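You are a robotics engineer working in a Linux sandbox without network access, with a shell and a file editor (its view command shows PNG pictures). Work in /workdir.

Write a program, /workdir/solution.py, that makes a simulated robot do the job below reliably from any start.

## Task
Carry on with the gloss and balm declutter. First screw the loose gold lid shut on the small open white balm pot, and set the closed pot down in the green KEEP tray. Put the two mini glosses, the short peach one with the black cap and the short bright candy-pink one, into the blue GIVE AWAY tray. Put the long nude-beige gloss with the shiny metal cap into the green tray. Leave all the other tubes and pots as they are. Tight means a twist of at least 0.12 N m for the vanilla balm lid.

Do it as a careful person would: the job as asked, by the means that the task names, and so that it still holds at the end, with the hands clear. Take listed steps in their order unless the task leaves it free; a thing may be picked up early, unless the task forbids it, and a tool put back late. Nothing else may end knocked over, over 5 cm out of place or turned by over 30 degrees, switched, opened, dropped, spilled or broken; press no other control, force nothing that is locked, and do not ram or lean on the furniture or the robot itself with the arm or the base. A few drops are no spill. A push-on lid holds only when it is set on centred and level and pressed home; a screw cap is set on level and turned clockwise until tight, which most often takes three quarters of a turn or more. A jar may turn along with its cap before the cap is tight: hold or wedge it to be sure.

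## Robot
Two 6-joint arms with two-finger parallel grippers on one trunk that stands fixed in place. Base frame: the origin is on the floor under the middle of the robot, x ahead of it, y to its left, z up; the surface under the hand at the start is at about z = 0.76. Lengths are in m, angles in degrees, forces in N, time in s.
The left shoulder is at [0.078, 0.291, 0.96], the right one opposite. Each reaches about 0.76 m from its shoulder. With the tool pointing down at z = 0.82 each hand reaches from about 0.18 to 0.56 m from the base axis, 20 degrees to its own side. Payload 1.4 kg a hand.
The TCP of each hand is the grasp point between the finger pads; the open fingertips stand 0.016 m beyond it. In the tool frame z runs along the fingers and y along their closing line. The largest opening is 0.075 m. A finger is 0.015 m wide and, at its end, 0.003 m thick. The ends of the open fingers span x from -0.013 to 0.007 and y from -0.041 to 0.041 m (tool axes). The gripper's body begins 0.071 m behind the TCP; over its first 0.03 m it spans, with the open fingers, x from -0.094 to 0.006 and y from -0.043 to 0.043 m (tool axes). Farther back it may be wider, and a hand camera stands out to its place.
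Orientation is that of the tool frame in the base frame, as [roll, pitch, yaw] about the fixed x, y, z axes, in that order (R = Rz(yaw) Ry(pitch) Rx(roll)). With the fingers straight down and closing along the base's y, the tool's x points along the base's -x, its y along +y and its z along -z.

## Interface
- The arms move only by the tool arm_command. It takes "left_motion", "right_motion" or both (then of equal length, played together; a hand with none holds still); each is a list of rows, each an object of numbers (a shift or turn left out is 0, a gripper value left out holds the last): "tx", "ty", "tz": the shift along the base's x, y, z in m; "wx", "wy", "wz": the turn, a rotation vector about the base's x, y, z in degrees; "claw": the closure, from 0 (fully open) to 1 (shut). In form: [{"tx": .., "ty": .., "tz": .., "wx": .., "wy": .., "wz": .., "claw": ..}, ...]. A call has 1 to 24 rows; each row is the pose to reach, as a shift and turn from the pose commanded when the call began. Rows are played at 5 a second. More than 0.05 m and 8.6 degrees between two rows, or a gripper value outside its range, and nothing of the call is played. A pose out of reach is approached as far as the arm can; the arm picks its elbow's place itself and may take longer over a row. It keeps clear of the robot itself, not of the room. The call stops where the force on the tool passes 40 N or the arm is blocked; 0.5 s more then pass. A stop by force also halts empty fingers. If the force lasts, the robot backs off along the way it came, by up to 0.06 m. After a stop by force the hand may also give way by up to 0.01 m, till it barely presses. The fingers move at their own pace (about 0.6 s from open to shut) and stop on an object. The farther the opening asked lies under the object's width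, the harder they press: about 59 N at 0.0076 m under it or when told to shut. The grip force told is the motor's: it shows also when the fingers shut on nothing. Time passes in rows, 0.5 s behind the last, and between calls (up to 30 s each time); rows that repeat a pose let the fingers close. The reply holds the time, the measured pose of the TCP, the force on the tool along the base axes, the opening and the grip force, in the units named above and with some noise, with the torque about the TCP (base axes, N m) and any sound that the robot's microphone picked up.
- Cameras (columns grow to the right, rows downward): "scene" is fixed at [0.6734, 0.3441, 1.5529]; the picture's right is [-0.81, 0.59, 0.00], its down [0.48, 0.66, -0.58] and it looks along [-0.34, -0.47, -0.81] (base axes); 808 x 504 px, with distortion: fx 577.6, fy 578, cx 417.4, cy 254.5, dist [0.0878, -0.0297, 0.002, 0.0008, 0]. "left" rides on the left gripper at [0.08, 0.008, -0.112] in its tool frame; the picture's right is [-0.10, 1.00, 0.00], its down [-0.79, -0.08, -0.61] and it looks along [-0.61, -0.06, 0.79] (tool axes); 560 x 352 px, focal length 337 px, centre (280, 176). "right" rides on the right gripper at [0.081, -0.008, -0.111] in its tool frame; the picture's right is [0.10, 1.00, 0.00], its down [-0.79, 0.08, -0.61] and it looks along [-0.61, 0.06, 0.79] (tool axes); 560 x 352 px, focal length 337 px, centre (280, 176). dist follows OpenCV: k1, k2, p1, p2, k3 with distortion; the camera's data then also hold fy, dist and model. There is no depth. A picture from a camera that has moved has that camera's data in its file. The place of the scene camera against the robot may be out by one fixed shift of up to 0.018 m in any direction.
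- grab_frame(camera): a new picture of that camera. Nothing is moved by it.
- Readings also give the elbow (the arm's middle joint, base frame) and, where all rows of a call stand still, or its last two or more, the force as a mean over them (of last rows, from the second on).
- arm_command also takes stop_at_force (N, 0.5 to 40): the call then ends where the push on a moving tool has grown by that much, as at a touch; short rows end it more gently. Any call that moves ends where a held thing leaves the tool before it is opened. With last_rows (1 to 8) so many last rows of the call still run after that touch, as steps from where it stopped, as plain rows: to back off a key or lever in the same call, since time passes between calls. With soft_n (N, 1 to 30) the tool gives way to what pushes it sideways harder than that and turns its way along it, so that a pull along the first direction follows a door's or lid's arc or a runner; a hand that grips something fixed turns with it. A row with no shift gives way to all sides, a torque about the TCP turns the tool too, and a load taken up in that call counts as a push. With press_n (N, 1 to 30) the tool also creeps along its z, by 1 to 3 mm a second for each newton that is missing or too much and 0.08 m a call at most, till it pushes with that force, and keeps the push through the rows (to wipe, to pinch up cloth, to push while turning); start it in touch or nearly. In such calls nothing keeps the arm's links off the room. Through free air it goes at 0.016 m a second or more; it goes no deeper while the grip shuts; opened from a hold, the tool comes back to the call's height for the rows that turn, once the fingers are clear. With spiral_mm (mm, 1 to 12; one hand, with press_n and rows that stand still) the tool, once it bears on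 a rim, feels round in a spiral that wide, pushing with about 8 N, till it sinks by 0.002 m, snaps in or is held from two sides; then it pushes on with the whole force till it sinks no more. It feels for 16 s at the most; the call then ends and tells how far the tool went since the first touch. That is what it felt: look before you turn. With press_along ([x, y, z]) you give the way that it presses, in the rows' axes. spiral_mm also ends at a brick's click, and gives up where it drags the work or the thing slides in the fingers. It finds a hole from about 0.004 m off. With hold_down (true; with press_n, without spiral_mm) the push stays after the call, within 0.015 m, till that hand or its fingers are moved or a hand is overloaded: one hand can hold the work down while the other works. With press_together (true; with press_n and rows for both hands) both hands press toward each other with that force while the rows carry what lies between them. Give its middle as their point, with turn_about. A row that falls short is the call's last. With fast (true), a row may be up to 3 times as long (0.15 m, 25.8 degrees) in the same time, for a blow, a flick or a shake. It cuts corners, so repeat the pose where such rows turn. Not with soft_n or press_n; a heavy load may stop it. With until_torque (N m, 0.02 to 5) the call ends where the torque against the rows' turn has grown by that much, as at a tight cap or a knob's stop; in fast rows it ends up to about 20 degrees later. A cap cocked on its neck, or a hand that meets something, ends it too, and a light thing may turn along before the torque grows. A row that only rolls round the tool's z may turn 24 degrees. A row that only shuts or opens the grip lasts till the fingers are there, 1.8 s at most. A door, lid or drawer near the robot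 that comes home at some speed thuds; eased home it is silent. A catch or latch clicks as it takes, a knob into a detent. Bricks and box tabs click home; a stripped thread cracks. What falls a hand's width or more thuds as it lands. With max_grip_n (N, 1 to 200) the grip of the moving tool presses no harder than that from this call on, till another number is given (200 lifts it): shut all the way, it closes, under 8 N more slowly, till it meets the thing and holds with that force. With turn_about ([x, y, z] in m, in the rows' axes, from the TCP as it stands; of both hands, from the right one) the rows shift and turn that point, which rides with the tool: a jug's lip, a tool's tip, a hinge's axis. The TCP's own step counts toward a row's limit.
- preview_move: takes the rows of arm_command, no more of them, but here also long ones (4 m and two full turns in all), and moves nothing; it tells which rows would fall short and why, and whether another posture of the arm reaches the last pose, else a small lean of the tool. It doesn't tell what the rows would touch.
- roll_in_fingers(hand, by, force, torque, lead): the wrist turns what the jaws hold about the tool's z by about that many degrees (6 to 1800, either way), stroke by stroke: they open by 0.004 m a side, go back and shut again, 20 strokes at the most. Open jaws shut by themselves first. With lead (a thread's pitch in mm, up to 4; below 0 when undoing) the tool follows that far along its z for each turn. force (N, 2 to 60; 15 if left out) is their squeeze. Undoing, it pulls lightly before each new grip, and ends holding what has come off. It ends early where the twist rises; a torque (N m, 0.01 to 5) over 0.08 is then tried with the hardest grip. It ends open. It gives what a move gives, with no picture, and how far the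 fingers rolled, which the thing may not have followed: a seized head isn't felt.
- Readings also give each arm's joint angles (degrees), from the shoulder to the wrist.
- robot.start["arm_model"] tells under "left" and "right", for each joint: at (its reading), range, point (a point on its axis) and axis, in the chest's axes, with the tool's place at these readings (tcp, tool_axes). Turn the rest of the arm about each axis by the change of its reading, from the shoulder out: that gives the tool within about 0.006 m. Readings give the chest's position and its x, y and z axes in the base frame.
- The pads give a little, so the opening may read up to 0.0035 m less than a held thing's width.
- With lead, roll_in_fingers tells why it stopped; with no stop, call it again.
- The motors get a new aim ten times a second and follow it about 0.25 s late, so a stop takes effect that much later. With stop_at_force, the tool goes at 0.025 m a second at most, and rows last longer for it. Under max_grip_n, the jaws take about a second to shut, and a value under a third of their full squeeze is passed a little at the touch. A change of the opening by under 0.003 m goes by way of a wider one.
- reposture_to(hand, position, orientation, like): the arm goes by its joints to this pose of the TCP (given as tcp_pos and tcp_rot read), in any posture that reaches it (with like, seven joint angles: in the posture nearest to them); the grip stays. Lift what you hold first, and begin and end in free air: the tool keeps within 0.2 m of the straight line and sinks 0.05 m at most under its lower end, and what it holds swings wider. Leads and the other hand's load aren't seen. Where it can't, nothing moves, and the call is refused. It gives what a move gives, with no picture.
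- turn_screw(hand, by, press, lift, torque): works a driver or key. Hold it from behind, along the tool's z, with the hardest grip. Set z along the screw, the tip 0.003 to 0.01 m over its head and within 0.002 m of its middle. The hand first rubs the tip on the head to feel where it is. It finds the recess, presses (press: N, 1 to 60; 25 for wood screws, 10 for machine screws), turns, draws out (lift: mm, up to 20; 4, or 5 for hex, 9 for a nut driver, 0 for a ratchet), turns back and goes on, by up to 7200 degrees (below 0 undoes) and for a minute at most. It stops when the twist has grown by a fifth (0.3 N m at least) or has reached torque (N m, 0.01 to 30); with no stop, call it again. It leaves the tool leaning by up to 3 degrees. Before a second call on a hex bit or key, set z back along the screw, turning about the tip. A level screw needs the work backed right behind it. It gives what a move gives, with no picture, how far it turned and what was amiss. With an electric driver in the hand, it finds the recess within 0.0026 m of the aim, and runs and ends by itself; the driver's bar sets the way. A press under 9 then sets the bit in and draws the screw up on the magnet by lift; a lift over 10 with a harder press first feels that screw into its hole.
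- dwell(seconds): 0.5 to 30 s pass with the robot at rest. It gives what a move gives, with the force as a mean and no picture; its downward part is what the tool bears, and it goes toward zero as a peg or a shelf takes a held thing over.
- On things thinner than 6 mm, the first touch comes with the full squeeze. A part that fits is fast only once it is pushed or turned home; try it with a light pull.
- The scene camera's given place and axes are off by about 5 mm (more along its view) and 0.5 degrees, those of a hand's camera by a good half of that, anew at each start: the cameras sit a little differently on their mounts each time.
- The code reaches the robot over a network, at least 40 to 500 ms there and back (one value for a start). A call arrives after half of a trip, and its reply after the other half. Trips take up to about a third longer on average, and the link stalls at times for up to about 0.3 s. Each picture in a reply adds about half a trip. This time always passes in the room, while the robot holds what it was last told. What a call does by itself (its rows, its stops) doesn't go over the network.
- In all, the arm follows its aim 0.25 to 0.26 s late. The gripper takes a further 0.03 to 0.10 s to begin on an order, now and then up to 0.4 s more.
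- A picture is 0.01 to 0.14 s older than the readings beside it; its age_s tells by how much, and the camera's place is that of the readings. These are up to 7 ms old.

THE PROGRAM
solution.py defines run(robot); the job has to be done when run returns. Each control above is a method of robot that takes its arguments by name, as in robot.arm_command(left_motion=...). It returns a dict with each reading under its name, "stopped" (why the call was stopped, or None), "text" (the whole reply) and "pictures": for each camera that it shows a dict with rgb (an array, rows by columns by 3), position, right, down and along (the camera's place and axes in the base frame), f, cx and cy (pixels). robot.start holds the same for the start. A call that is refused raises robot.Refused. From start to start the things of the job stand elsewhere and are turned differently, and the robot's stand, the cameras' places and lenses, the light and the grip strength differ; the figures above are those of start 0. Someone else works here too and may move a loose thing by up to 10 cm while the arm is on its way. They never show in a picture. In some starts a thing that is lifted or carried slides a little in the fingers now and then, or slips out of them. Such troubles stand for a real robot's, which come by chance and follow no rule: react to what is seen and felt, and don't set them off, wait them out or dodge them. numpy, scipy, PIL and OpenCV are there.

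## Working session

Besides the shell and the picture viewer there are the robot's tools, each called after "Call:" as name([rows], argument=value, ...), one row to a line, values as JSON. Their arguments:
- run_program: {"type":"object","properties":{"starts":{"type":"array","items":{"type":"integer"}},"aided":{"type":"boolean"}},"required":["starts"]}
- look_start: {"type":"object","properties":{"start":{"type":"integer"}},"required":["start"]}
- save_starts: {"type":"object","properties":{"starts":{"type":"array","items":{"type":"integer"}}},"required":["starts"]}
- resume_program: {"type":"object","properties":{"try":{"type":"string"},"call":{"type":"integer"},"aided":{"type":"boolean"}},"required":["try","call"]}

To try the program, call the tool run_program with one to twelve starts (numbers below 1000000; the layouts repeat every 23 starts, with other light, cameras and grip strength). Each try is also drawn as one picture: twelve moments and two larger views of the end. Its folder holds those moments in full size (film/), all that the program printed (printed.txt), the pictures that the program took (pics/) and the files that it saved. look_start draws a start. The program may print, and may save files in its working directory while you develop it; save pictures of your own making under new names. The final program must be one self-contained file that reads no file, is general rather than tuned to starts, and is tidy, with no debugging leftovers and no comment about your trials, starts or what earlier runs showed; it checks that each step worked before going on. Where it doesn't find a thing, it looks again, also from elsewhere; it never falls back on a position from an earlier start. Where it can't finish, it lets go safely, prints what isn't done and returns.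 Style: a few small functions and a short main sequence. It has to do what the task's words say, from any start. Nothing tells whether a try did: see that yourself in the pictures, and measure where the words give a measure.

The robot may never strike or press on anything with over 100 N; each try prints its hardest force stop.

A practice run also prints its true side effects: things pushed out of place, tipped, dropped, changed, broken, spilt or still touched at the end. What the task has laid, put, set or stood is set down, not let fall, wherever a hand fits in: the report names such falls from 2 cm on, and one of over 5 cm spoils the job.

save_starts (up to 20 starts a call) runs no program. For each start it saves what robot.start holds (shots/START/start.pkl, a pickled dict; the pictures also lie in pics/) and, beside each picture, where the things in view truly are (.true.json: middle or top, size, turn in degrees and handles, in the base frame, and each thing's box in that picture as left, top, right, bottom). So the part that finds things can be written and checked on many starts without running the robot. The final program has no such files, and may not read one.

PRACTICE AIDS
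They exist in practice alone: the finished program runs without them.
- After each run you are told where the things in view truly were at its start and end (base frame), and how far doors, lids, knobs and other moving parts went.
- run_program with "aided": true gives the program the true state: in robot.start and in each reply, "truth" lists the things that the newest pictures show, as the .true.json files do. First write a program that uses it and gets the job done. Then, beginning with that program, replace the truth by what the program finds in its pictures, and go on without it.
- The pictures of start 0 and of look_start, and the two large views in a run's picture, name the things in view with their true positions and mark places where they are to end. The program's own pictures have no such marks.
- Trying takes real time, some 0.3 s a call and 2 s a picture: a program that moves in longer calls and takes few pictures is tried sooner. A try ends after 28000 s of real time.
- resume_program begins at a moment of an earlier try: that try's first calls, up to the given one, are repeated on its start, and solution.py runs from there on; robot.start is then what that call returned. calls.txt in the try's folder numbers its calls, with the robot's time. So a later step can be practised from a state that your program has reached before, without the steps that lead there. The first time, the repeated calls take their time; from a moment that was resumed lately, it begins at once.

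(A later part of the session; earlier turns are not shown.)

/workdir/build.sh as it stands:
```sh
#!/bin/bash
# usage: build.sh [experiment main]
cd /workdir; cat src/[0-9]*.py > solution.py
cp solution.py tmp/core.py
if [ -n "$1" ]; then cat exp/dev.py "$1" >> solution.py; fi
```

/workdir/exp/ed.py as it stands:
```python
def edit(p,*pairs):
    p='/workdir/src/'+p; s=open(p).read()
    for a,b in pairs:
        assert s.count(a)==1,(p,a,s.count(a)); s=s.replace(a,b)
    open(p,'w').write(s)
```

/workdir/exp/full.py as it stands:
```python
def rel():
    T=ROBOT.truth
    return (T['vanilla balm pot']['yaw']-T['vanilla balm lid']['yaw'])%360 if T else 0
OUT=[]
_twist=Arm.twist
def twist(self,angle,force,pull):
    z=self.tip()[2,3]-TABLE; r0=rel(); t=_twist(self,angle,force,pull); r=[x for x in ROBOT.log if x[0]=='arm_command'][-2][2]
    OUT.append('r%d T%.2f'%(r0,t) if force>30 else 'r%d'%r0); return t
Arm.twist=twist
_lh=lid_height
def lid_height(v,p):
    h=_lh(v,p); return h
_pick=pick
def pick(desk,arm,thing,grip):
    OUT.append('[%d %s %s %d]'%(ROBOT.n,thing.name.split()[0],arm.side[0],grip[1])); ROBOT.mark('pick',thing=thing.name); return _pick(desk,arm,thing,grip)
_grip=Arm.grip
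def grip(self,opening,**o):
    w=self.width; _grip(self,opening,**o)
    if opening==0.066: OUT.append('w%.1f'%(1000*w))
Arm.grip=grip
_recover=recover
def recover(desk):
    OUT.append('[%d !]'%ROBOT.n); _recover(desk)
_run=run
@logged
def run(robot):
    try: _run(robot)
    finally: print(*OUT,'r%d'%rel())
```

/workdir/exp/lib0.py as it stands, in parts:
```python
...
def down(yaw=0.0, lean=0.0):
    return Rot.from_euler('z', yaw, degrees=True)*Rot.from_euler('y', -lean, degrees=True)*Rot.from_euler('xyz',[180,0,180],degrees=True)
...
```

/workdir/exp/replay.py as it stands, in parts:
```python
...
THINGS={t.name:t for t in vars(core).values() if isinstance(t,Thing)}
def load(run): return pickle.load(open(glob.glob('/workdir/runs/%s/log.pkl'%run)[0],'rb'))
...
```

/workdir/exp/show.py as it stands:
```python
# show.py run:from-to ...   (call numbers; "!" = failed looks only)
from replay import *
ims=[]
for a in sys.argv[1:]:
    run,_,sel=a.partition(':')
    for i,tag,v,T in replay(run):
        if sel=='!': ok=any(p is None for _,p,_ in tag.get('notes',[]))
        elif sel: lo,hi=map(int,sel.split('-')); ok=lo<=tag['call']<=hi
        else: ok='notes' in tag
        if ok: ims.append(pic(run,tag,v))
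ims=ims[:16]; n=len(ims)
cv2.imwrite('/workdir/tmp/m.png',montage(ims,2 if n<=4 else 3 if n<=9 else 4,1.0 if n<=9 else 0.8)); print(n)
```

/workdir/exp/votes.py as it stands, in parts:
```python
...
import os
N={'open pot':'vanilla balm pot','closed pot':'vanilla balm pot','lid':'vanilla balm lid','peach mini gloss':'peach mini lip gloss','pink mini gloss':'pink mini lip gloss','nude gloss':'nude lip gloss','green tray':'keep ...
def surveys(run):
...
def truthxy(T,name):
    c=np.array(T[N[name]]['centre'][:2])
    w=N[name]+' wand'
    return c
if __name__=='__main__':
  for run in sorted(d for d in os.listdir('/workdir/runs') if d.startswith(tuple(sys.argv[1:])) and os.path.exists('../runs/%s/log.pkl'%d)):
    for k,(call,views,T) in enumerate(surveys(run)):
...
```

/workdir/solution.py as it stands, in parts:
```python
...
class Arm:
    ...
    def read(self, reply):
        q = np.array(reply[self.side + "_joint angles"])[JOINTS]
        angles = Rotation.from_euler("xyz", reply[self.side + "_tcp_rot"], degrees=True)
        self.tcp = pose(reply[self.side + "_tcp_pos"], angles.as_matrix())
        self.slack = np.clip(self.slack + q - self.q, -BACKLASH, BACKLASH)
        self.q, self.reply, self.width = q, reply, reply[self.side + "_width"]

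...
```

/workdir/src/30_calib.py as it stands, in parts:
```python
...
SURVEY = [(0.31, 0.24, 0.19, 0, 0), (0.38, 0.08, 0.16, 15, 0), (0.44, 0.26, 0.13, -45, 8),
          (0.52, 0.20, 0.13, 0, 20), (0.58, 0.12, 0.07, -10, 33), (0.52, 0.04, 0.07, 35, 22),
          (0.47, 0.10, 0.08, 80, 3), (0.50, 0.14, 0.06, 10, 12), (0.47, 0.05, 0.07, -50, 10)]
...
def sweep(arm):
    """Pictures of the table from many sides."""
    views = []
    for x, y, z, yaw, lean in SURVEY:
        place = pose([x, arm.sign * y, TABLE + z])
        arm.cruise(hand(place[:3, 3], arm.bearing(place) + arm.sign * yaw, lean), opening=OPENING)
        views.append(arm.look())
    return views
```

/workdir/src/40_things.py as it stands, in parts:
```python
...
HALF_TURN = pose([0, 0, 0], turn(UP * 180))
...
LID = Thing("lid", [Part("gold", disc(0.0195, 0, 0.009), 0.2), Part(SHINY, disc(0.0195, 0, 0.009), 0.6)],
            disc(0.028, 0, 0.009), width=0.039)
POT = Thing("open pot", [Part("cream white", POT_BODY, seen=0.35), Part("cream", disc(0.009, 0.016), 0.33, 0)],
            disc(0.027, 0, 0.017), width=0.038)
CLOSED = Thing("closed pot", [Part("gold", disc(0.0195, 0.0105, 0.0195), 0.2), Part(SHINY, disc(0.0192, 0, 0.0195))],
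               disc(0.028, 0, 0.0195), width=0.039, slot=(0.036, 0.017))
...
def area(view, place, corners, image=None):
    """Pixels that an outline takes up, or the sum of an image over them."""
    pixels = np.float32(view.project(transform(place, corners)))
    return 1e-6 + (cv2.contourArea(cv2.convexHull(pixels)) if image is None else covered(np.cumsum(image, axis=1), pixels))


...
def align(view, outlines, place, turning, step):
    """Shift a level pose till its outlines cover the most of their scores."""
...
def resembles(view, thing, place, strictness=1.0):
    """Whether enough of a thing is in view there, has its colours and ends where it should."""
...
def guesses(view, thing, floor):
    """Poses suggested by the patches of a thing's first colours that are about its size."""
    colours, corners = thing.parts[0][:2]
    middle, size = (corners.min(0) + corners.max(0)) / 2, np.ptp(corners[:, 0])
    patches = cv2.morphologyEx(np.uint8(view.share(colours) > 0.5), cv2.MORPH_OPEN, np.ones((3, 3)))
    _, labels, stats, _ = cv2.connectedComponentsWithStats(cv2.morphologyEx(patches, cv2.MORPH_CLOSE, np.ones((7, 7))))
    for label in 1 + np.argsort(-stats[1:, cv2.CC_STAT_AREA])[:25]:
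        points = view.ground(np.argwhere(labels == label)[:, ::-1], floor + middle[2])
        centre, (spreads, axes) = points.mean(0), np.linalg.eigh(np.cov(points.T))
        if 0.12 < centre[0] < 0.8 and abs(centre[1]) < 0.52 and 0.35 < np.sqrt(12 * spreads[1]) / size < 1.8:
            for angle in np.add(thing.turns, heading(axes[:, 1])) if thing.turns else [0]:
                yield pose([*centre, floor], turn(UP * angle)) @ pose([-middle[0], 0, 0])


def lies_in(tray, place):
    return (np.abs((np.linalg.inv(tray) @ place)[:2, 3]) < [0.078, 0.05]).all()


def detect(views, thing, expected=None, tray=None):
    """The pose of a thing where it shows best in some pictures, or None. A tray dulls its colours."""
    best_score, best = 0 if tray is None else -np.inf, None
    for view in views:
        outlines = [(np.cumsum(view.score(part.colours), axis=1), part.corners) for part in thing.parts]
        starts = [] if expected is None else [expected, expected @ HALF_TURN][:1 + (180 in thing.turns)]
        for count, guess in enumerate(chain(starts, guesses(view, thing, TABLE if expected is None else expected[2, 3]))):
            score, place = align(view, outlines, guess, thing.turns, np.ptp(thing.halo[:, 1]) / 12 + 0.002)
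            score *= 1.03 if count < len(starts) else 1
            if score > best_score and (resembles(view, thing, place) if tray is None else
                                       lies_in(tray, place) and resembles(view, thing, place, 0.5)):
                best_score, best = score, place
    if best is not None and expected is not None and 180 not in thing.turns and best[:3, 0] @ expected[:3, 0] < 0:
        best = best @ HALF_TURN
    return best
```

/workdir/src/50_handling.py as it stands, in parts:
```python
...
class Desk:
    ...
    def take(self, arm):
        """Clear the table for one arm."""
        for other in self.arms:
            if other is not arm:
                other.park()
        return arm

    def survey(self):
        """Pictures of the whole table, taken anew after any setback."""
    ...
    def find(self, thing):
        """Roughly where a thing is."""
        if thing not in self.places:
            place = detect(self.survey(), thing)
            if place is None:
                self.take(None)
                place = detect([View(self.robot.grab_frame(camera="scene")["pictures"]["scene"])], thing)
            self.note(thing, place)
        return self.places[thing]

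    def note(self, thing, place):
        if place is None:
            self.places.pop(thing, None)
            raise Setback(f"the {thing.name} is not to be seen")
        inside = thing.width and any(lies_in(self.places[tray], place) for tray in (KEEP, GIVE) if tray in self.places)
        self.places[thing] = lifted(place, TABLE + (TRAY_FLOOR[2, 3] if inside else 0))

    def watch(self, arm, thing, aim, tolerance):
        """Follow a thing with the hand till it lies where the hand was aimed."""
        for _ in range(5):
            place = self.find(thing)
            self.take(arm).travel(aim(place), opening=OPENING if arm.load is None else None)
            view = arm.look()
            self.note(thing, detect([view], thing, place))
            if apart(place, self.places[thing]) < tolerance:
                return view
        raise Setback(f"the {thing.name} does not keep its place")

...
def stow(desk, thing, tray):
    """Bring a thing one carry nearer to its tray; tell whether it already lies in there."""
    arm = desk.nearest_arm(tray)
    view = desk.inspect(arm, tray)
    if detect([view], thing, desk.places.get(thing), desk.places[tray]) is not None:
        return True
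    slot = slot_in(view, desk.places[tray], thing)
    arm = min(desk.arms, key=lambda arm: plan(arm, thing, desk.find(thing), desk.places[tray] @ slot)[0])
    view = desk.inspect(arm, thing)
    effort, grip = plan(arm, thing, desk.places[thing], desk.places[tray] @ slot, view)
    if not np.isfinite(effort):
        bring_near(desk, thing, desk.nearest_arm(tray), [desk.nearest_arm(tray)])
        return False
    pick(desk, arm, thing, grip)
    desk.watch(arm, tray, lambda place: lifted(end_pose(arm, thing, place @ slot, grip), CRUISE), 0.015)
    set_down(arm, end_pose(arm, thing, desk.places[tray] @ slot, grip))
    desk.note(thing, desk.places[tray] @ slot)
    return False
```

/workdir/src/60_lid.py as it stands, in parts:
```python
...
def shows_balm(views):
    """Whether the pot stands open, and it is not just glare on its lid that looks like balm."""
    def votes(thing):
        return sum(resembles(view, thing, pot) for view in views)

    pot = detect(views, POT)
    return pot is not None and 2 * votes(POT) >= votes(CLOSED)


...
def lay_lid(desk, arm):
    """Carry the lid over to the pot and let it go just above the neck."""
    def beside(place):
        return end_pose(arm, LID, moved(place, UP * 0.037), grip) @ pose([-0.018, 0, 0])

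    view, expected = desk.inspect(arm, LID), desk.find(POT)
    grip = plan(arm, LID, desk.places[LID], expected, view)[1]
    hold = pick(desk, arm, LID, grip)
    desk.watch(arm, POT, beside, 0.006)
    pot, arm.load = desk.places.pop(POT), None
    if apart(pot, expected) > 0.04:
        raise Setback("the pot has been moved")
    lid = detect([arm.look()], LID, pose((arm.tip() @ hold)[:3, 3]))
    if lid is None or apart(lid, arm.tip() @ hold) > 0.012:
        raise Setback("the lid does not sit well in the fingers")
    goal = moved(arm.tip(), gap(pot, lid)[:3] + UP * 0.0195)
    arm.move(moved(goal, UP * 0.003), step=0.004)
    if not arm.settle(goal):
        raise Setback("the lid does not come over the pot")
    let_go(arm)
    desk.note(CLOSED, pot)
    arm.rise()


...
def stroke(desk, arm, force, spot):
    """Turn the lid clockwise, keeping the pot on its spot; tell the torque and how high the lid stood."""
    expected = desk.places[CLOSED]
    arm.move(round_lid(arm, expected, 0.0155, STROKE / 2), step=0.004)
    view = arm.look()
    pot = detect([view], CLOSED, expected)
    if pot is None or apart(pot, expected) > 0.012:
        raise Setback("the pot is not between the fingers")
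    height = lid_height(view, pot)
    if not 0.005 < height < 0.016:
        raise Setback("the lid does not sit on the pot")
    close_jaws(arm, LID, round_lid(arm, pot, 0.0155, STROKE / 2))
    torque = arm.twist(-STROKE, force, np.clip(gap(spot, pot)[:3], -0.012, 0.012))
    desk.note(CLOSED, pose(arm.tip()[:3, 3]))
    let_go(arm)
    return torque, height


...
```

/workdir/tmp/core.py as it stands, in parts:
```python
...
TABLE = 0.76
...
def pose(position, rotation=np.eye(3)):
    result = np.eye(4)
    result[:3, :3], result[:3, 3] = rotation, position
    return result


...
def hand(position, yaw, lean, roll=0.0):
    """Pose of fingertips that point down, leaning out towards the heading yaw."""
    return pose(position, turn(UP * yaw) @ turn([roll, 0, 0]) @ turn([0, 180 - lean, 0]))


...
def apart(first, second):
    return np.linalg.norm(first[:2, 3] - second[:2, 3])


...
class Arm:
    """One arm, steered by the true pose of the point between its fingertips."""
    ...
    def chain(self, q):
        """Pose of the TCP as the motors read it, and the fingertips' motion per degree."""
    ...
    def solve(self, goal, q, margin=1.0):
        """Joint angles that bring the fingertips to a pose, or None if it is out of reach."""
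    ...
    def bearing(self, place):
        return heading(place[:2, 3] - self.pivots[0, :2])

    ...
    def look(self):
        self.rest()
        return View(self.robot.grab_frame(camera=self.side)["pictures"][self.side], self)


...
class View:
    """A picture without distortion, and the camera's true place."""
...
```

```bash
cd /workdir/exp && python3 - <<'EOF'
from ed import edit
edit('40_things.py',
('''def detect(views, thing, expected=None, tray=None):
    """The pose of a thing where it shows best in some pictures, or None. A tray dulls its colours."""
    best_score, best = 0 if tray is None else -np.inf, None
    for view in views:
        outlines = [(np.cumsum(view.score(part.colours), axis=1), part.corners) for part in thing.parts]
        starts = [] if expected is None else [expected, expected @ HALF_TURN][:1 + (180 in thing.turns)]
        for count, guess in enumerate(chain(starts, guesses(view, thing, TABLE if expected is None else expected[2, 3]))):
            score, place = align(view, outlines, guess, thing.turns, np.ptp(thing.halo[:, 1]) / 12 + 0.002)
            score *= 1.03 if count < len(starts) else 1
            if score > best_score and (resembles(view, thing, place) if tray is None else
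                                       lies_in(tray, place) and resembles(view, thing, place, 0.5)):
                best_score, best = score, place
    if best is not None and expected is not None and 180 not in thing.turns and best[:3, 0] @ expected[:3, 0] < 0:
        best = best @ HALF_TURN
    return best
''','''def detect(view, thing, expected=None, tray=None):
    """The pose of a thing where it shows best in a picture, or None. A tray dulls its colours."""
    best_score, best = 0 if tray is None else -np.inf, None
    outlines = [(np.cumsum(view.score(part.colours), axis=1), part.corners) for part in thing.parts]
    starts = [] if expected is None else [expected, expected @ HALF_TURN][:1 + (180 in thing.turns)]
    for count, guess in enumerate(chain(starts, guesses(view, thing, TABLE if expected is None else expected[2, 3]))):
        score, place = align(view, outlines, guess, thing.turns, np.ptp(thing.halo[:, 1]) / 12 + 0.002)
        score *= 1.03 if count < len(starts) else 1
        if score > best_score and (resembles(view, thing, place) if tray is None else
                                   lies_in(tray, place) and resembles(view, thing, place, 0.5)):
            best_score, best = score, place
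    if best is not None and starts and 180 not in thing.turns and best[:3, 0] @ expected[:3, 0] < 0:
        best = best @ HALF_TURN
    return best


def sightings(views, thing):
    """The poses of a thing on which the most pictures agree, from the fullest view down."""
    finds = [(view, place) for view in views if (place := detect(view, thing)) is not None]
    finds.sort(key=lambda find: -area(*find, thing.halo, find[0].clear))
    groups = [[other for _, other in finds if apart(other, place) < 0.02] for _, place in finds]
    return max(groups, key=len, default=[])
'''),
('if 0.12 < centre[0] < 0.8 and','if 0.2 < centre[0] < 0.8 and'))
edit('50_handling.py',
('''            place = detect(self.survey(), thing)
            if place is None:
                self.take(None)
                place = detect([View(self.robot.grab_frame(camera="scene")["pictures"]["scene"])], thing)
            self.note(thing, place)
''','''            places = sightings(self.survey(), thing)
            if not places:
                self.take(None)
                places = [detect(View(self.robot.grab_frame(camera="scene")["pictures"]["scene"]), thing)]
            self.note(thing, places[0])
'''),
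('detect([view], thing, place))','detect(view, thing, place))'),
('detect([view], thing, desk.places.get','detect(view, thing, desk.places.get'))
edit('60_lid.py',
('''    """Whether the pot stands open, and it is not just glare on its lid that looks like balm."""
    def votes(thing):
        return sum(resembles(view, thing, pot) for view in views)

    pot = detect(views, POT)
    return pot is not None and 2 * votes(POT) >= votes(CLOSED)
''','''    """Whether the pot stands open, and it is not just glare on its lid or elsewhere that looks like balm."""
    places = sightings(views, POT)
    return len(places) > 1 and 2 * len(places) >= sum(resembles(view, CLOSED, places[0]) for view in views)
'''),
('detect([arm.look()], LID,','detect(arm.look(), LID,'),
('detect([view], CLOSED, expected)','detect(view, CLOSED, expected)'))
edit('30_calib.py',('arm.bearing(place) + arm.sign * yaw, lean)','arm.bearing(place) + arm.sign * yaw + arm.habit / 4, lean)'))
EOF
cd .. && ./build.sh && cat > exp/votes2.py <<'EOF'
from votes import *
for run in sorted(d for d in os.listdir('/workdir/runs') if d.startswith(tuple(sys.argv[1:])) and os.path.exists('../runs/%s/log.pkl'%d)):
    for k,(call,views,T) in enumerate(surveys(run)):
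        if k%int(os.environ.get('EVERY',1)): continue
        out=[]
        for name,th in THINGS.items():
            if N[name] not in T or th is CLOSED: continue
            c=truthxy(T,name); s=sightings(views,th)
            e=np.linalg.norm(s[0][:2,3]-c)*1000 if s else -1
            out.append('%s %d:%d'%(name.split()[0],len(s),e))
        p,l=T['vanilla balm pot'],T['vanilla balm lid']
        on=np.linalg.norm(np.subtract(p['centre'],l['centre'])[:2])<0.01
        print(run,call,' '.join(out),'| lid on',on,'balm',shows_balm(views),flush=True)
EOF
cd exp; python3 - <<'EOF'
from replay import *
log=load('040_start48')
class R: start=log[0][2]
for s in('left','right'):
    arm=Arm(R,s)
    for h in(0,35,-35):
        o=[]
        for x,y,z,yaw,lean in SURVEY:
            place=pose([x,arm.sign*y,TABLE+z]); q=arm.solve(hand(place[:3,3],arm.bearing(place)+arm.sign*yaw+h/4,lean),arm.zero,margin=2)
            o.append(None if q is None else int(q[2]))
        print(s,h,o)
EOF
(EVERY=100 timeout 560 python3 votes2.py 037 038 039 028 > ../tmp/v1.txt & EVERY=1 timeout 560 python3 votes2.py 040 041_start72 041_start75 > ../tmp/v2.txt; wait); cat ../tmp/v1.txt ../tmp/v2.txt
```

```text
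left 0 [100, 64, 86, 73, 74, 55, 65, 69, 56]
left 35 [100, 65, 85, 73, 75, 52, 68, 69, 56]
left -35 [100, 63, 86, 72, 72, 57, 63, 69, 57]
right 0 [100, 64, 86, 73, 74, 55, 65, 69, 57]
right 35 [100, 63, 86, 72, 72, 57, 63, 69, 57]
right -35 [100, 65, 85, 72, 74, 51, 67, 68, 56]
028_start1 57 lid 9:6 open 13:7 peach 6:12 pink 9:12 nude 5:12 green 6:62 blue 7:2 | lid on False balm True
028_start5 58 lid 8:13 open 9:13 peach 7:13 pink 8:11 nude 4:24 green 2:17 blue 8:6 | lid on False balm True
037_start12 57 lid 13:3 open 8:3 peach 5:15 pink 6:12 nude 6:26 green 5:5 blue 6:6 | lid on False balm True
037_start13 58 lid 8:16 open 4:9 peach 4:19 pink 5:17 nude 6:26 green 4:7 blue 2:8 | lid on False balm True
037_start14 56 lid 12:11 open 6:4 peach 4:19 pink 7:17 nude 5:28 green 4:13 blue 4:2 | lid on False balm True
038_start15 58 lid 8:7 open 5:5 peach 6:18 pink 10:16 nude 5:25 green 6:4 blue 8:3 | lid on False balm True
038_start19 58 lid 13:7 open 3:6 peach 4:20 pink 7:16 nude 6:19 green 5:4 blue 6:5 | lid on False balm True
038_start20 59 lid 13:9 open 10:9 peach 4:27 pink 6:21 nude 5:8 green 7:7 blue 6:9 | lid on False balm True
038_start22 59 lid 6:17 open 6:17 peach 8:28 pink 10:23 nude 3:29 green 4:16 blue 6:7 | lid on False balm True
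038_start23 56 lid 10:5 open 15:4 peach 8:22 pink 10:22 nude 4:20 green 7:6 blue 8:12 | lid on False balm True
038_start26 59 lid 10:7 open 6:7 peach 6:16 pink 10:15 nude 5:14 green 2:8 blue 7:2 | lid on False balm True
039_start15 56 lid 8:7 open 5:5 peach 6:18 pink 10:17 nude 5:25 green 5:4 blue 8:3 | lid on False balm True
039_start19 58 lid 13:6 open 5:5 peach 4:18 pink 7:16 nude 6:19 green 4:69 blue 6:5 | lid on False balm True
039_start27 58 lid 7:9 open 3:20 peach 5:31 pink 5:29 nude 6:16 green 2:8 blue 4:12 | lid on False balm True
039_start29 57 lid 14:6 open 6:11 peach 5:23 pink 6:20 nude 6:22 green 8:6 blue 1:10 | lid on False balm True
039_start31 57 lid 13:8 open 8:9 peach 5:10 pink 6:9 nude 6:15 green 8:6 blue 2:10 | lid on False balm True
039_start33 58 lid 4:11 open 7:11 peach 5:14 pink 7:11 nude 3:21 green 1:10 blue 7:6 | lid on False balm True
040_start48 58 lid 11:15 open 15:13 peach 5:16 pink 6:14 nude 3:21 green 6:14 blue 5:4 | lid on False balm True
040_start53 59 lid 12:7 open 7:10 peach 4:23 pink 7:22 nude 4:23 green 4:83 blue 3:7 | lid on False balm True
040_start55 58 lid 7:3 open 6:2 peach 12:6 pink 12:4 nude 2:17 green 3:4 blue 7:8 | lid on False balm True
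040_start57 57 lid 8:7 open 10:16 peach 4:30 pink 8:28 nude 5:14 green 3:6 blue 7:12 | lid on False balm True
040_start62 59 lid 14:11 open 10:6 peach 6:20 pink 5:17 nude 7:17 green 8:4 blue 2:3 | lid on False balm True
040_start62 125 lid 13:4 open 9:5 peach 5:19 pink 5:17 nude 7:17 green 7:12 blue 2:2 | lid on False balm True
040_start63 58 lid 4:6 open 6:8 peach 6:12 pink 7:6 nude 6:17 green 2:8 blue 6:7 | lid on False balm True
040_start63 126 lid 4:6 open 6:8 peach 5:12 pink 7:8 nude 6:18 green 2:8 blue 6:6 | lid on False balm True
040_start64 59 lid 7:7 open 6:24 peach 3:17 pink 4:17 nude 6:15 green 4:8 blue 4:26 | lid on False balm True
040_start67 57 lid 13:9 open 7:5 peach 4:19 pink 7:17 nude 6:19 green 8:8 blue 6:5 | lid on False balm True
041_start72 58 lid 9:7 open 6:7 peach 8:16 pink 10:15 nude 5:15 green 2:7 blue 7:1 | lid on False balm True
041_start72 146 lid 9:8 open 6:7 peach 6:16 pink 10:15 nude 5:15 green 1:8 blue 8:1 | lid on False balm True
041_start72 264 lid 5:7 open 3:9 peach 7:15 pink 10:14 nude 5:15 green 1:7 blue 7:1 | lid on False balm True
041_start72 389 lid 1:18 open 2:6 peach 6:15 pink 10:14 nude 5:14 green 2:7 blue 8:1 | lid on False balm True
041_start72 460 lid 1:17 open 2:6 peach 7:16 pink 10:15 nude 5:14 green 1:7 blue 8:1 | lid on False balm True
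041_start72 527 lid 0:-1 open 2:6 peach 7:16 pink 10:15 nude 5:15 green 1:7 blue 8:2 | lid on False balm True
041_start72 784 lid 1:7 open 0:-1 peach 7:15 pink 10:14 nude 5:14 green 1:7 blue 7:1 | lid on True balm False
041_start72 878 lid 1:7 open 1:432 peach 6:18 pink 10:13 nude 5:14 green 2:7 blue 8:2 | lid on True balm False
041_start72 1007 lid 1:7 open 1:444 peach 0:-1 pink 10:12 nude 5:15 green 1:7 blue 7:1 | lid on True balm False
041_start72 1130 lid 1:7 open 1:419 peach 0:-1 pink 2:16 nude 5:15 green 1:7 blue 8:0 | lid on True balm False
041_start75 58 lid 13:6 open 7:11 peach 4:24 pink 6:21 nude 6:21 green 8:6 blue 1:11 | lid on False balm True
041_start75 142 lid 14:6 open 5:11 peach 5:23 pink 6:21 nude 6:21 green 9:6 blue 2:10 | lid on False balm True
041_start75 262 lid 12:6 open 4:11 peach 4:24 pink 5:21 nude 6:21 green 9:6 blue 2:10 | lid on False balm True
041_start75 328 lid 12:6 open 5:11 peach 4:23 pink 5:21 nude 6:22 green 9:6 blue 2:9 | lid on False balm True
041_start75 574 lid 6:9 open 1:282 peach 4:24 pink 5:20 nude 6:21 green 9:5 blue 2:10 | lid on True balm False
041_start75 701 lid 3:15 open 1:284 peach 1:12 pink 6:20 nude 6:21 green 9:6 blue 2:10 | lid on True balm False
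041_start75 826 lid 3:15 open 1:284 peach 1:29 pink 6:23 nude 6:21 green 9:6 blue 1:10 | lid on True balm False
```

```bash
cd /workdir && ./build.sh exp/full.py && python3 -c "import ast;ast.parse(open('solution.py').read())"
```

```text
(no output)
```

Call:
run_program(starts=[100,101,102,103,104,105])

```text
start 100: the program ran to its end; ended at 691 s after 384 calls; force stops 0; side effects: none; picture: runs/042_start100/film.png
truly, at the start (base frame, m): vanilla balm pot middle [0.475, 0.1, 0.768], turned 133.0 degrees; keep tray top [0.382, -0.086, 0.764], turned 108.0 degrees; peach mini lip gloss middle [0.59, 0.213, 0.767], turned -39.0 degrees; give away tray middle [0.297, 0.181, 0.774], turned 18.0 degrees; pink mini lip gloss middle [0.601, 0.203, 0.766], turned -39.0 degrees; nude lip gloss middle [0.529, -0.115, 0.767], turned -174.0 degrees; keep tray middle [0.382, -0.086, 0.774], turned 108.0 degrees; vanilla balm lid middle [0.52, 0.01, 0.764], turned -90.0 degrees; nude lip gloss wand middle [0.531, -0.134, 0.767], turned -174.0 degrees; peach mini lip gloss wand middle [0.6, 0.225, 0.767], turned -39.0 degrees; dusty rose lip gloss middle [0.619, 0.203, 0.767], turned -40.0 degrees; pink mini lip gloss wand middle [0.609, 0.213, 0.766], turned -39.0 degrees; plum lip gloss middle [0.627, 0.189, 0.767], turned -40.0 degrees; pearl lip oil middle [0.636, 0.158, 0.769], turned -40.0 degrees; slim lilac lip gloss middle [0.641, 0.186, 0.765], turned -41.0 degrees; clear lip gloss middle [0.604, -0.102, 0.767], turned 176.0 degrees
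truly, at the end (base frame, m): vanilla balm pot middle [0.35, -0.053, 0.772], turned 112.0 degrees; keep tray top [0.379, -0.086, 0.764], turned 108.0 degrees; peach mini lip gloss middle [0.28, 0.153, 0.771], turned -72.0 degrees; give away tray middle [0.297, 0.181, 0.774], turned 18.0 degrees; pink mini lip gloss middle [0.294, 0.202, 0.77], turned -71.0 degrees; nude lip gloss middle [0.402, -0.096, 0.771], turned 18.0 degrees; keep tray middle [0.379, -0.086, 0.774], turned 108.0 degrees; pink mini lip gloss wand middle [0.306, 0.206, 0.77], turned -71.0 degrees; peach mini lip gloss wand middle [0.296, 0.158, 0.771], turned -72.0 degrees; glass of water middle [0.5, -0.5, 0.806], turned -90.0 degrees; makeup brush middle [0.56, -0.39, 0.776], turned -10.0 degrees; swatch tile middle [0.58, 0.505, 0.763], turned -87.0 degrees; vanilla balm lid middle [0.35, -0.053, 0.779], turned -91.0 degrees; nude lip gloss wand middle [0.397, -0.078, 0.771], turned 18.0 degrees
[66 open l 0] [92 lid l 20] w37.6 w37.4 r0 r0 r0 r0 T0.21 r0 T0.37 r0 T0.39 [216 closed l 0] [267 peach l 20] [302 pink l 24] [338 nude r 0] r0

start 101: the program ran to its end; ended at 1016 s after 581 calls; force stops 0; side effects: none; picture: runs/042_start101/film.png
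truly, at the start (base frame, m): vanilla balm pot middle [0.459, -0.09, 0.768], turned -155.0 degrees; keep tray top [0.287, -0.12, 0.764], turned 89.0 degrees; peach mini lip gloss middle [0.59, 0.063, 0.767], turned -39.0 degrees; give away tray middle [0.323, 0.101, 0.774], turned -89.0 degrees; pink mini lip gloss middle [0.601, 0.053, 0.766], turned -39.0 degrees; nude lip gloss middle [0.529, -0.265, 0.767], turned -174.0 degrees; keep tray middle [0.287, -0.12, 0.774], turned 89.0 degrees; vanilla balm lid middle [0.52, -0.14, 0.764], turned -90.0 degrees; nude lip gloss wand middle [0.531, -0.284, 0.767], turned -174.0 degrees; clear lip gloss middle [0.604, -0.252, 0.767], turned 176.0 degrees; clear lip gloss wand middle [0.603, -0.271, 0.767], turned 176.0 degrees; coral lip gloss wand middle [0.618, -0.264, 0.767], turned -4.0 degrees; coral lip gloss middle [0.617, -0.282, 0.767], turned -4.0 degrees; slim cherry lipstick middle [0.62, -0.146, 0.766], turned -22.0 degrees; slim cherry lipstick cap middle [0.638, -0.101, 0.766], turned -22.0 degrees; orchid shimmer lip gloss middle [0.675, -0.271, 0.771], turned -14.0 degrees
truly, at the end (base frame, m): vanilla balm pot middle [0.27, -0.084, 0.772], turned -70.0 degrees; keep tray top [0.287, -0.12, 0.764], turned 89.0 degrees; peach mini lip gloss middle [0.339, 0.076, 0.771], turned 0.0 degrees; give away tray middle [0.323, 0.101, 0.774], turned -89.0 degrees; pink mini lip gloss middle [0.304, 0.103, 0.77], turned 2.0 degrees; nude lip gloss middle [0.305, -0.148, 0.771], turned -2.0 degrees; keep tray middle [0.287, -0.12, 0.774], turned 89.0 degrees; pink mini lip gloss wand middle [0.304, 0.116, 0.77], turned 2.0 degrees; nude lip gloss wand middle [0.305, -0.129, 0.771], turned -2.0 degrees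; vanilla balm lid middle [0.27, -0.084, 0.779], turned 93.0 degrees; peach mini lip gloss wand middle [0.339, 0.092, 0.771], turned 0.0 degrees; swatch tile middle [0.58, 0.355, 0.763], turned -87.0 degrees; glass of water middle [0.5, -0.65, 0.806], turned -90.0 degrees; makeup brush middle [0.56, -0.54, 0.776], turned -10.0 degrees; clear lip gloss wand middle [0.603, -0.271, 0.767], turned 176.0 degrees; coral lip gloss middle [0.617, -0.282, 0.767], turned -4.0 degrees
Trying again: the open pot is not to be seen
Trying again: the open pot is not to be seen
Trying again: the open pot is not to be seen
[63 !] [130 open r 0] [137 !] [208 !] [275 open r 0] [301 lid r 0] w37.6 w37.5 r0 r0 r0 r0 T0.32 r0 T0.33 r0 T0.34 [433 closed r 0] [467 peach l 32] [502 pink l 32] [537 nude r 0] r0

start 102: the program ran to its end; ended at 667 s after 384 calls; force stops 0; side effects: none; picture: runs/042_start102/film.png
truly, at the start (base frame, m): vanilla balm pot middle [0.426, 0.042, 0.768], turned -75.0 degrees; keep tray top [0.338, -0.254, 0.764], turned 117.0 degrees; peach mini lip gloss middle [0.54, 0.163, 0.767], turned -39.0 degrees; give away tray middle [0.423, 0.234, 0.774], turned 79.0 degrees; pink mini lip gloss middle [0.551, 0.154, 0.766], turned -39.0 degrees; nude lip gloss middle [0.479, -0.165, 0.767], turned -174.0 degrees; keep tray middle [0.338, -0.254, 0.774], turned 117.0 degrees; nude lip gloss wand middle [0.481, -0.184, 0.767], turned -174.0 degrees; vanilla balm lid middle [0.47, -0.04, 0.764], turned -90.0 degrees; peach mini lip gloss wand middle [0.55, 0.175, 0.767], turned -39.0 degrees; dusty rose lip gloss middle [0.569, 0.153, 0.767], turned -40.0 degrees; plum lip gloss middle [0.577, 0.139, 0.767], turned -40.0 degrees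; pink mini lip gloss wand middle [0.559, 0.163, 0.766], turned -39.0 degrees; clear lip gloss middle [0.554, -0.152, 0.767], turned 176.0 degrees; clear lip gloss wand middle [0.553, -0.171, 0.767], turned 176.0 degrees; pearl lip oil middle [0.586, 0.108, 0.769], turned -40.0 degrees
truly, at the end (base frame, m): vanilla balm pot middle [0.367, -0.274, 0.772], turned -50.0 degrees; keep tray top [0.338, -0.254, 0.764], turned 117.0 degrees; peach mini lip gloss middle [0.431, 0.206, 0.771], turned -12.0 degrees; give away tray middle [0.423, 0.234, 0.774], turned 79.0 degrees; pink mini lip gloss middle [0.407, 0.241, 0.77], turned -11.0 degrees; nude lip gloss middle [0.325, -0.277, 0.771], turned 27.0 degrees; keep tray middle [0.338, -0.254, 0.774], turned 117.0 degrees; vanilla balm lid middle [0.367, -0.274, 0.779], turned -67.0 degrees; nude lip gloss wand middle [0.316, -0.26, 0.771], turned 27.0 degrees; pink mini lip gloss wand middle [0.409, 0.253, 0.77], turned -11.0 degrees; glass of water middle [0.45, -0.55, 0.806], turned -90.0 degrees; peach mini lip gloss wand middle [0.434, 0.222, 0.771], turned -12.0 degrees; swatch tile middle [0.53, 0.455, 0.763], turned -87.0 degrees; makeup brush middle [0.51, -0.44, 0.776], turned -10.0 degrees; clear lip gloss wand middle [0.553, -0.171, 0.767], turned 176.0 degrees; coral lip gloss middle [0.567, -0.182, 0.767], turned -4.0 degrees
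[63 open r 12] [91 lid r 0] w37.3 w37.8 r0 r0 r0 r0 T0.21 r0 T0.28 r0 T0.26 [235 closed r 4] [269 peach l 12] [303 pink l 16] [338 nude r 0] r0

start 103: the program ran to its end; ended at 740 s after 373 calls; force stops 0; side effects: none; picture: runs/042_start103/film.png
truly, at the start (base frame, m): vanilla balm pot middle [0.51, 0.09, 0.768], turned -22.0 degrees; keep tray top [0.33, -0.218, 0.764], turned 171.0 degrees; peach mini lip gloss middle [0.59, 0.163, 0.767], turned -39.0 degrees; give away tray middle [0.327, 0.087, 0.774], turned 158.0 degrees; pink mini lip gloss middle [0.601, 0.153, 0.766], turned -39.0 degrees; nude lip gloss middle [0.529, -0.165, 0.767], turned -174.0 degrees; keep tray middle [0.33, -0.218, 0.774], turned 171.0 degrees; vanilla balm lid middle [0.52, -0.04, 0.764], turned -90.0 degrees; nude lip gloss wand middle [0.531, -0.184, 0.767], turned -174.0 degrees; clear lip gloss middle [0.604, -0.152, 0.767], turned 176.0 degrees; clear lip gloss wand middle [0.603, -0.171, 0.767], turned 176.0 degrees; coral lip gloss wand middle [0.619, -0.164, 0.767], turned -4.0 degrees; coral lip gloss middle [0.617, -0.182, 0.767], turned -4.0 degrees; slim cherry lipstick middle [0.62, -0.046, 0.766], turned -22.0 degrees; swatch tile middle [0.58, 0.455, 0.763], turned -87.0 degrees; slim cherry lipstick cap middle [0.638, -0.001, 0.766], turned -22.0 degrees
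truly, at the end (base frame, m): vanilla balm pot middle [0.367, -0.198, 0.772], turned -10.0 degrees; keep tray top [0.33, -0.215, 0.764], turned 173.0 degrees; peach mini lip gloss middle [0.294, 0.081, 0.771], turned -114.0 degrees; give away tray middle [0.327, 0.087, 0.774], turned 158.0 degrees; pink mini lip gloss middle [0.332, 0.099, 0.77], turned -113.0 degrees; nude lip gloss middle [0.34, -0.236, 0.771], turned 83.0 degrees; keep tray middle [0.33, -0.215, 0.774], turned 173.0 degrees; nude lip gloss wand middle [0.322, -0.233, 0.771], turned 83.0 degrees; vanilla balm lid middle [0.367, -0.198, 0.779], turned -35.0 degrees; glass of water middle [0.5, -0.55, 0.806], turned -90.0 degrees; pink mini lip gloss wand middle [0.343, 0.094, 0.77], turned -113.0 degrees; peach mini lip gloss wand middle [0.309, 0.075, 0.771], turned -114.0 degrees; makeup brush middle [0.56, -0.44, 0.776], turned -10.0 degrees; swatch tile middle [0.58, 0.455, 0.763], turned -87.0 degrees
[66 open l 12] [88 lid r 16] w37.7 w37.2 r0 r0 r0 r0 T0.26 r0 T0.30 r0 T0.31 [216 closed r 0] [254 peach l 28] [291 pink l 32] [331 nude r 0] r0

start 104: the program ran to its end; ended at 879 s after 477 calls; force stops 0; side effects: none; picture: runs/042_start104/film.png
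truly, at the start (base frame, m): vanilla balm pot middle [0.495, 0.07, 0.768], turned 10.0 degrees; keep tray top [0.337, -0.189, 0.764], turned -89.0 degrees; peach mini lip gloss middle [0.59, 0.213, 0.767], turned -39.0 degrees; give away tray middle [0.422, 0.229, 0.774], turned -121.0 degrees; pink mini lip gloss middle [0.601, 0.203, 0.766], turned -39.0 degrees; nude lip gloss middle [0.529, -0.115, 0.767], turned -174.0 degrees; keep tray middle [0.337, -0.189, 0.774], turned -89.0 degrees; nude lip gloss wand middle [0.531, -0.134, 0.767], turned -174.0 degrees; vanilla balm lid middle [0.52, 0.01, 0.764], turned -90.0 degrees; clear lip gloss wand middle [0.603, -0.121, 0.767], turned 176.0 degrees; clear lip gloss middle [0.604, -0.102, 0.767], turned 176.0 degrees; coral lip gloss middle [0.617, -0.132, 0.767], turned -4.0 degrees; coral lip gloss wand middle [0.619, -0.114, 0.767], turned -4.0 degrees; peach mini lip gloss wand middle [0.6, 0.225, 0.767], turned -39.0 degrees; dusty rose lip gloss middle [0.619, 0.203, 0.767], turned -40.0 degrees; slim cherry lipstick middle [0.62, 0.004, 0.766], turned -22.0 degrees
truly, at the end (base frame, m): vanilla balm pot middle [0.317, -0.155, 0.772], turned -35.0 degrees; keep tray top [0.337, -0.189, 0.764], turned -89.0 degrees; peach mini lip gloss middle [0.421, 0.197, 0.771], turned -33.0 degrees; give away tray middle [0.422, 0.229, 0.774], turned -121.0 degrees; pink mini lip gloss middle [0.411, 0.238, 0.77], turned -30.0 degrees; nude lip gloss middle [0.354, -0.177, 0.771], turned -179.0 degrees; keep tray middle [0.337, -0.189, 0.774], turned -89.0 degrees; nude lip gloss wand middle [0.354, -0.196, 0.771], turned -179.0 degrees; pink mini lip gloss wand middle [0.417, 0.249, 0.77], turned -30.0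 degrees; vanilla balm lid middle [0.317, -0.155, 0.779], turned -54.0 degrees; glass of water middle [0.5, -0.5, 0.806], turned -90.0 degrees; peach mini lip gloss wand middle [0.43, 0.211, 0.771], turned -33.0 degrees; makeup brush middle [0.56, -0.39, 0.776], turned -10.0 degrees; swatch tile middle [0.58, 0.505, 0.763], turned -87.0 degrees
Trying again: the open pot is not to be seen
[67 open l 0] [71 !] [141 open l 0] [170 lid l 20] w37.6 w37.7 r0 r0 r0 r0 T0.26 r0 T0.29 r0 T0.27 [315 closed r 0] [350 peach l 24] [389 pink l 28] [434 nude r 0] r0

start 105: the program ran to its end; ended at 779 s after 409 calls; force stops 0; side effects: none; picture: runs/042_start105/film.png
truly, at the start (base frame, m): vanilla balm pot middle [0.478, 0.041, 0.768], turned -144.0 degrees; keep tray top [0.331, -0.088, 0.764], turned 104.0 degrees; peach mini lip gloss middle [0.59, 0.163, 0.767], turned -39.0 degrees; give away tray middle [0.352, 0.268, 0.774], turned -90.0 degrees; pink mini lip gloss middle [0.601, 0.154, 0.766], turned -39.0 degrees; nude lip gloss middle [0.529, -0.165, 0.767], turned -174.0 degrees; keep tray middle [0.331, -0.088, 0.774], turned 104.0 degrees; vanilla balm lid middle [0.52, -0.04, 0.764], turned -90.0 degrees; nude lip gloss wand middle [0.531, -0.184, 0.767], turned -174.0 degrees; peach mini lip gloss wand middle [0.6, 0.175, 0.767], turned -39.0 degrees; dusty rose lip gloss middle [0.619, 0.153, 0.767], turned -40.0 degrees; pink mini lip gloss wand middle [0.609, 0.163, 0.766], turned -39.0 degrees; plum lip gloss middle [0.627, 0.139, 0.767], turned -40.0 degrees; pearl lip oil middle [0.636, 0.108, 0.769], turned -40.0 degrees; slim lilac lip gloss middle [0.641, 0.136, 0.765], turned -41.0 degrees; clear lip gloss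 middle [0.604, -0.152, 0.767], turned 176.0 degrees
truly, at the end (base frame, m): vanilla balm pot middle [0.304, -0.055, 0.772], turned -87.0 degrees; keep tray top [0.331, -0.088, 0.764], turned 104.0 degrees; peach mini lip gloss middle [0.365, 0.242, 0.771], turned -1.0 degrees; give away tray middle [0.352, 0.268, 0.774], turned -90.0 degrees; pink mini lip gloss middle [0.333, 0.271, 0.77], turned 2.0 degrees; nude lip gloss middle [0.345, -0.063, 0.771], turned -165.0 degrees; keep tray middle [0.331, -0.088, 0.774], turned 104.0 degrees; pink mini lip gloss wand middle [0.333, 0.283, 0.77], turned 2.0 degrees; peach mini lip gloss wand middle [0.365, 0.258, 0.771], turned -1.0 degrees; nude lip gloss wand middle [0.35, -0.081, 0.771], turned -165.0 degrees; makeup brush middle [0.56, -0.44, 0.776], turned -10.0 degrees; vanilla balm lid middle [0.304, -0.055, 0.779], turned -19.0 degrees; swatch tile middle [0.58, 0.455, 0.763], turned -87.0 degrees; clear lip gloss wand middle [0.603, -0.171, 0.767], turned 176.0 degrees
[64 open r 16] [93 lid r 16] w37.2 w37.5 r0 r0 r0 r0 T0.18 r0 T0.33 r0 T0.31 [241 closed l 0] [282 peach l 28] [318 pink l 32] [363 nude r 0] r0
```

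```bash
cd /workdir/exp && python3 show.py '042_start101:!' '042_start104:!' 042_start104:66-70 042_start101:126-136
```

```text
8
```

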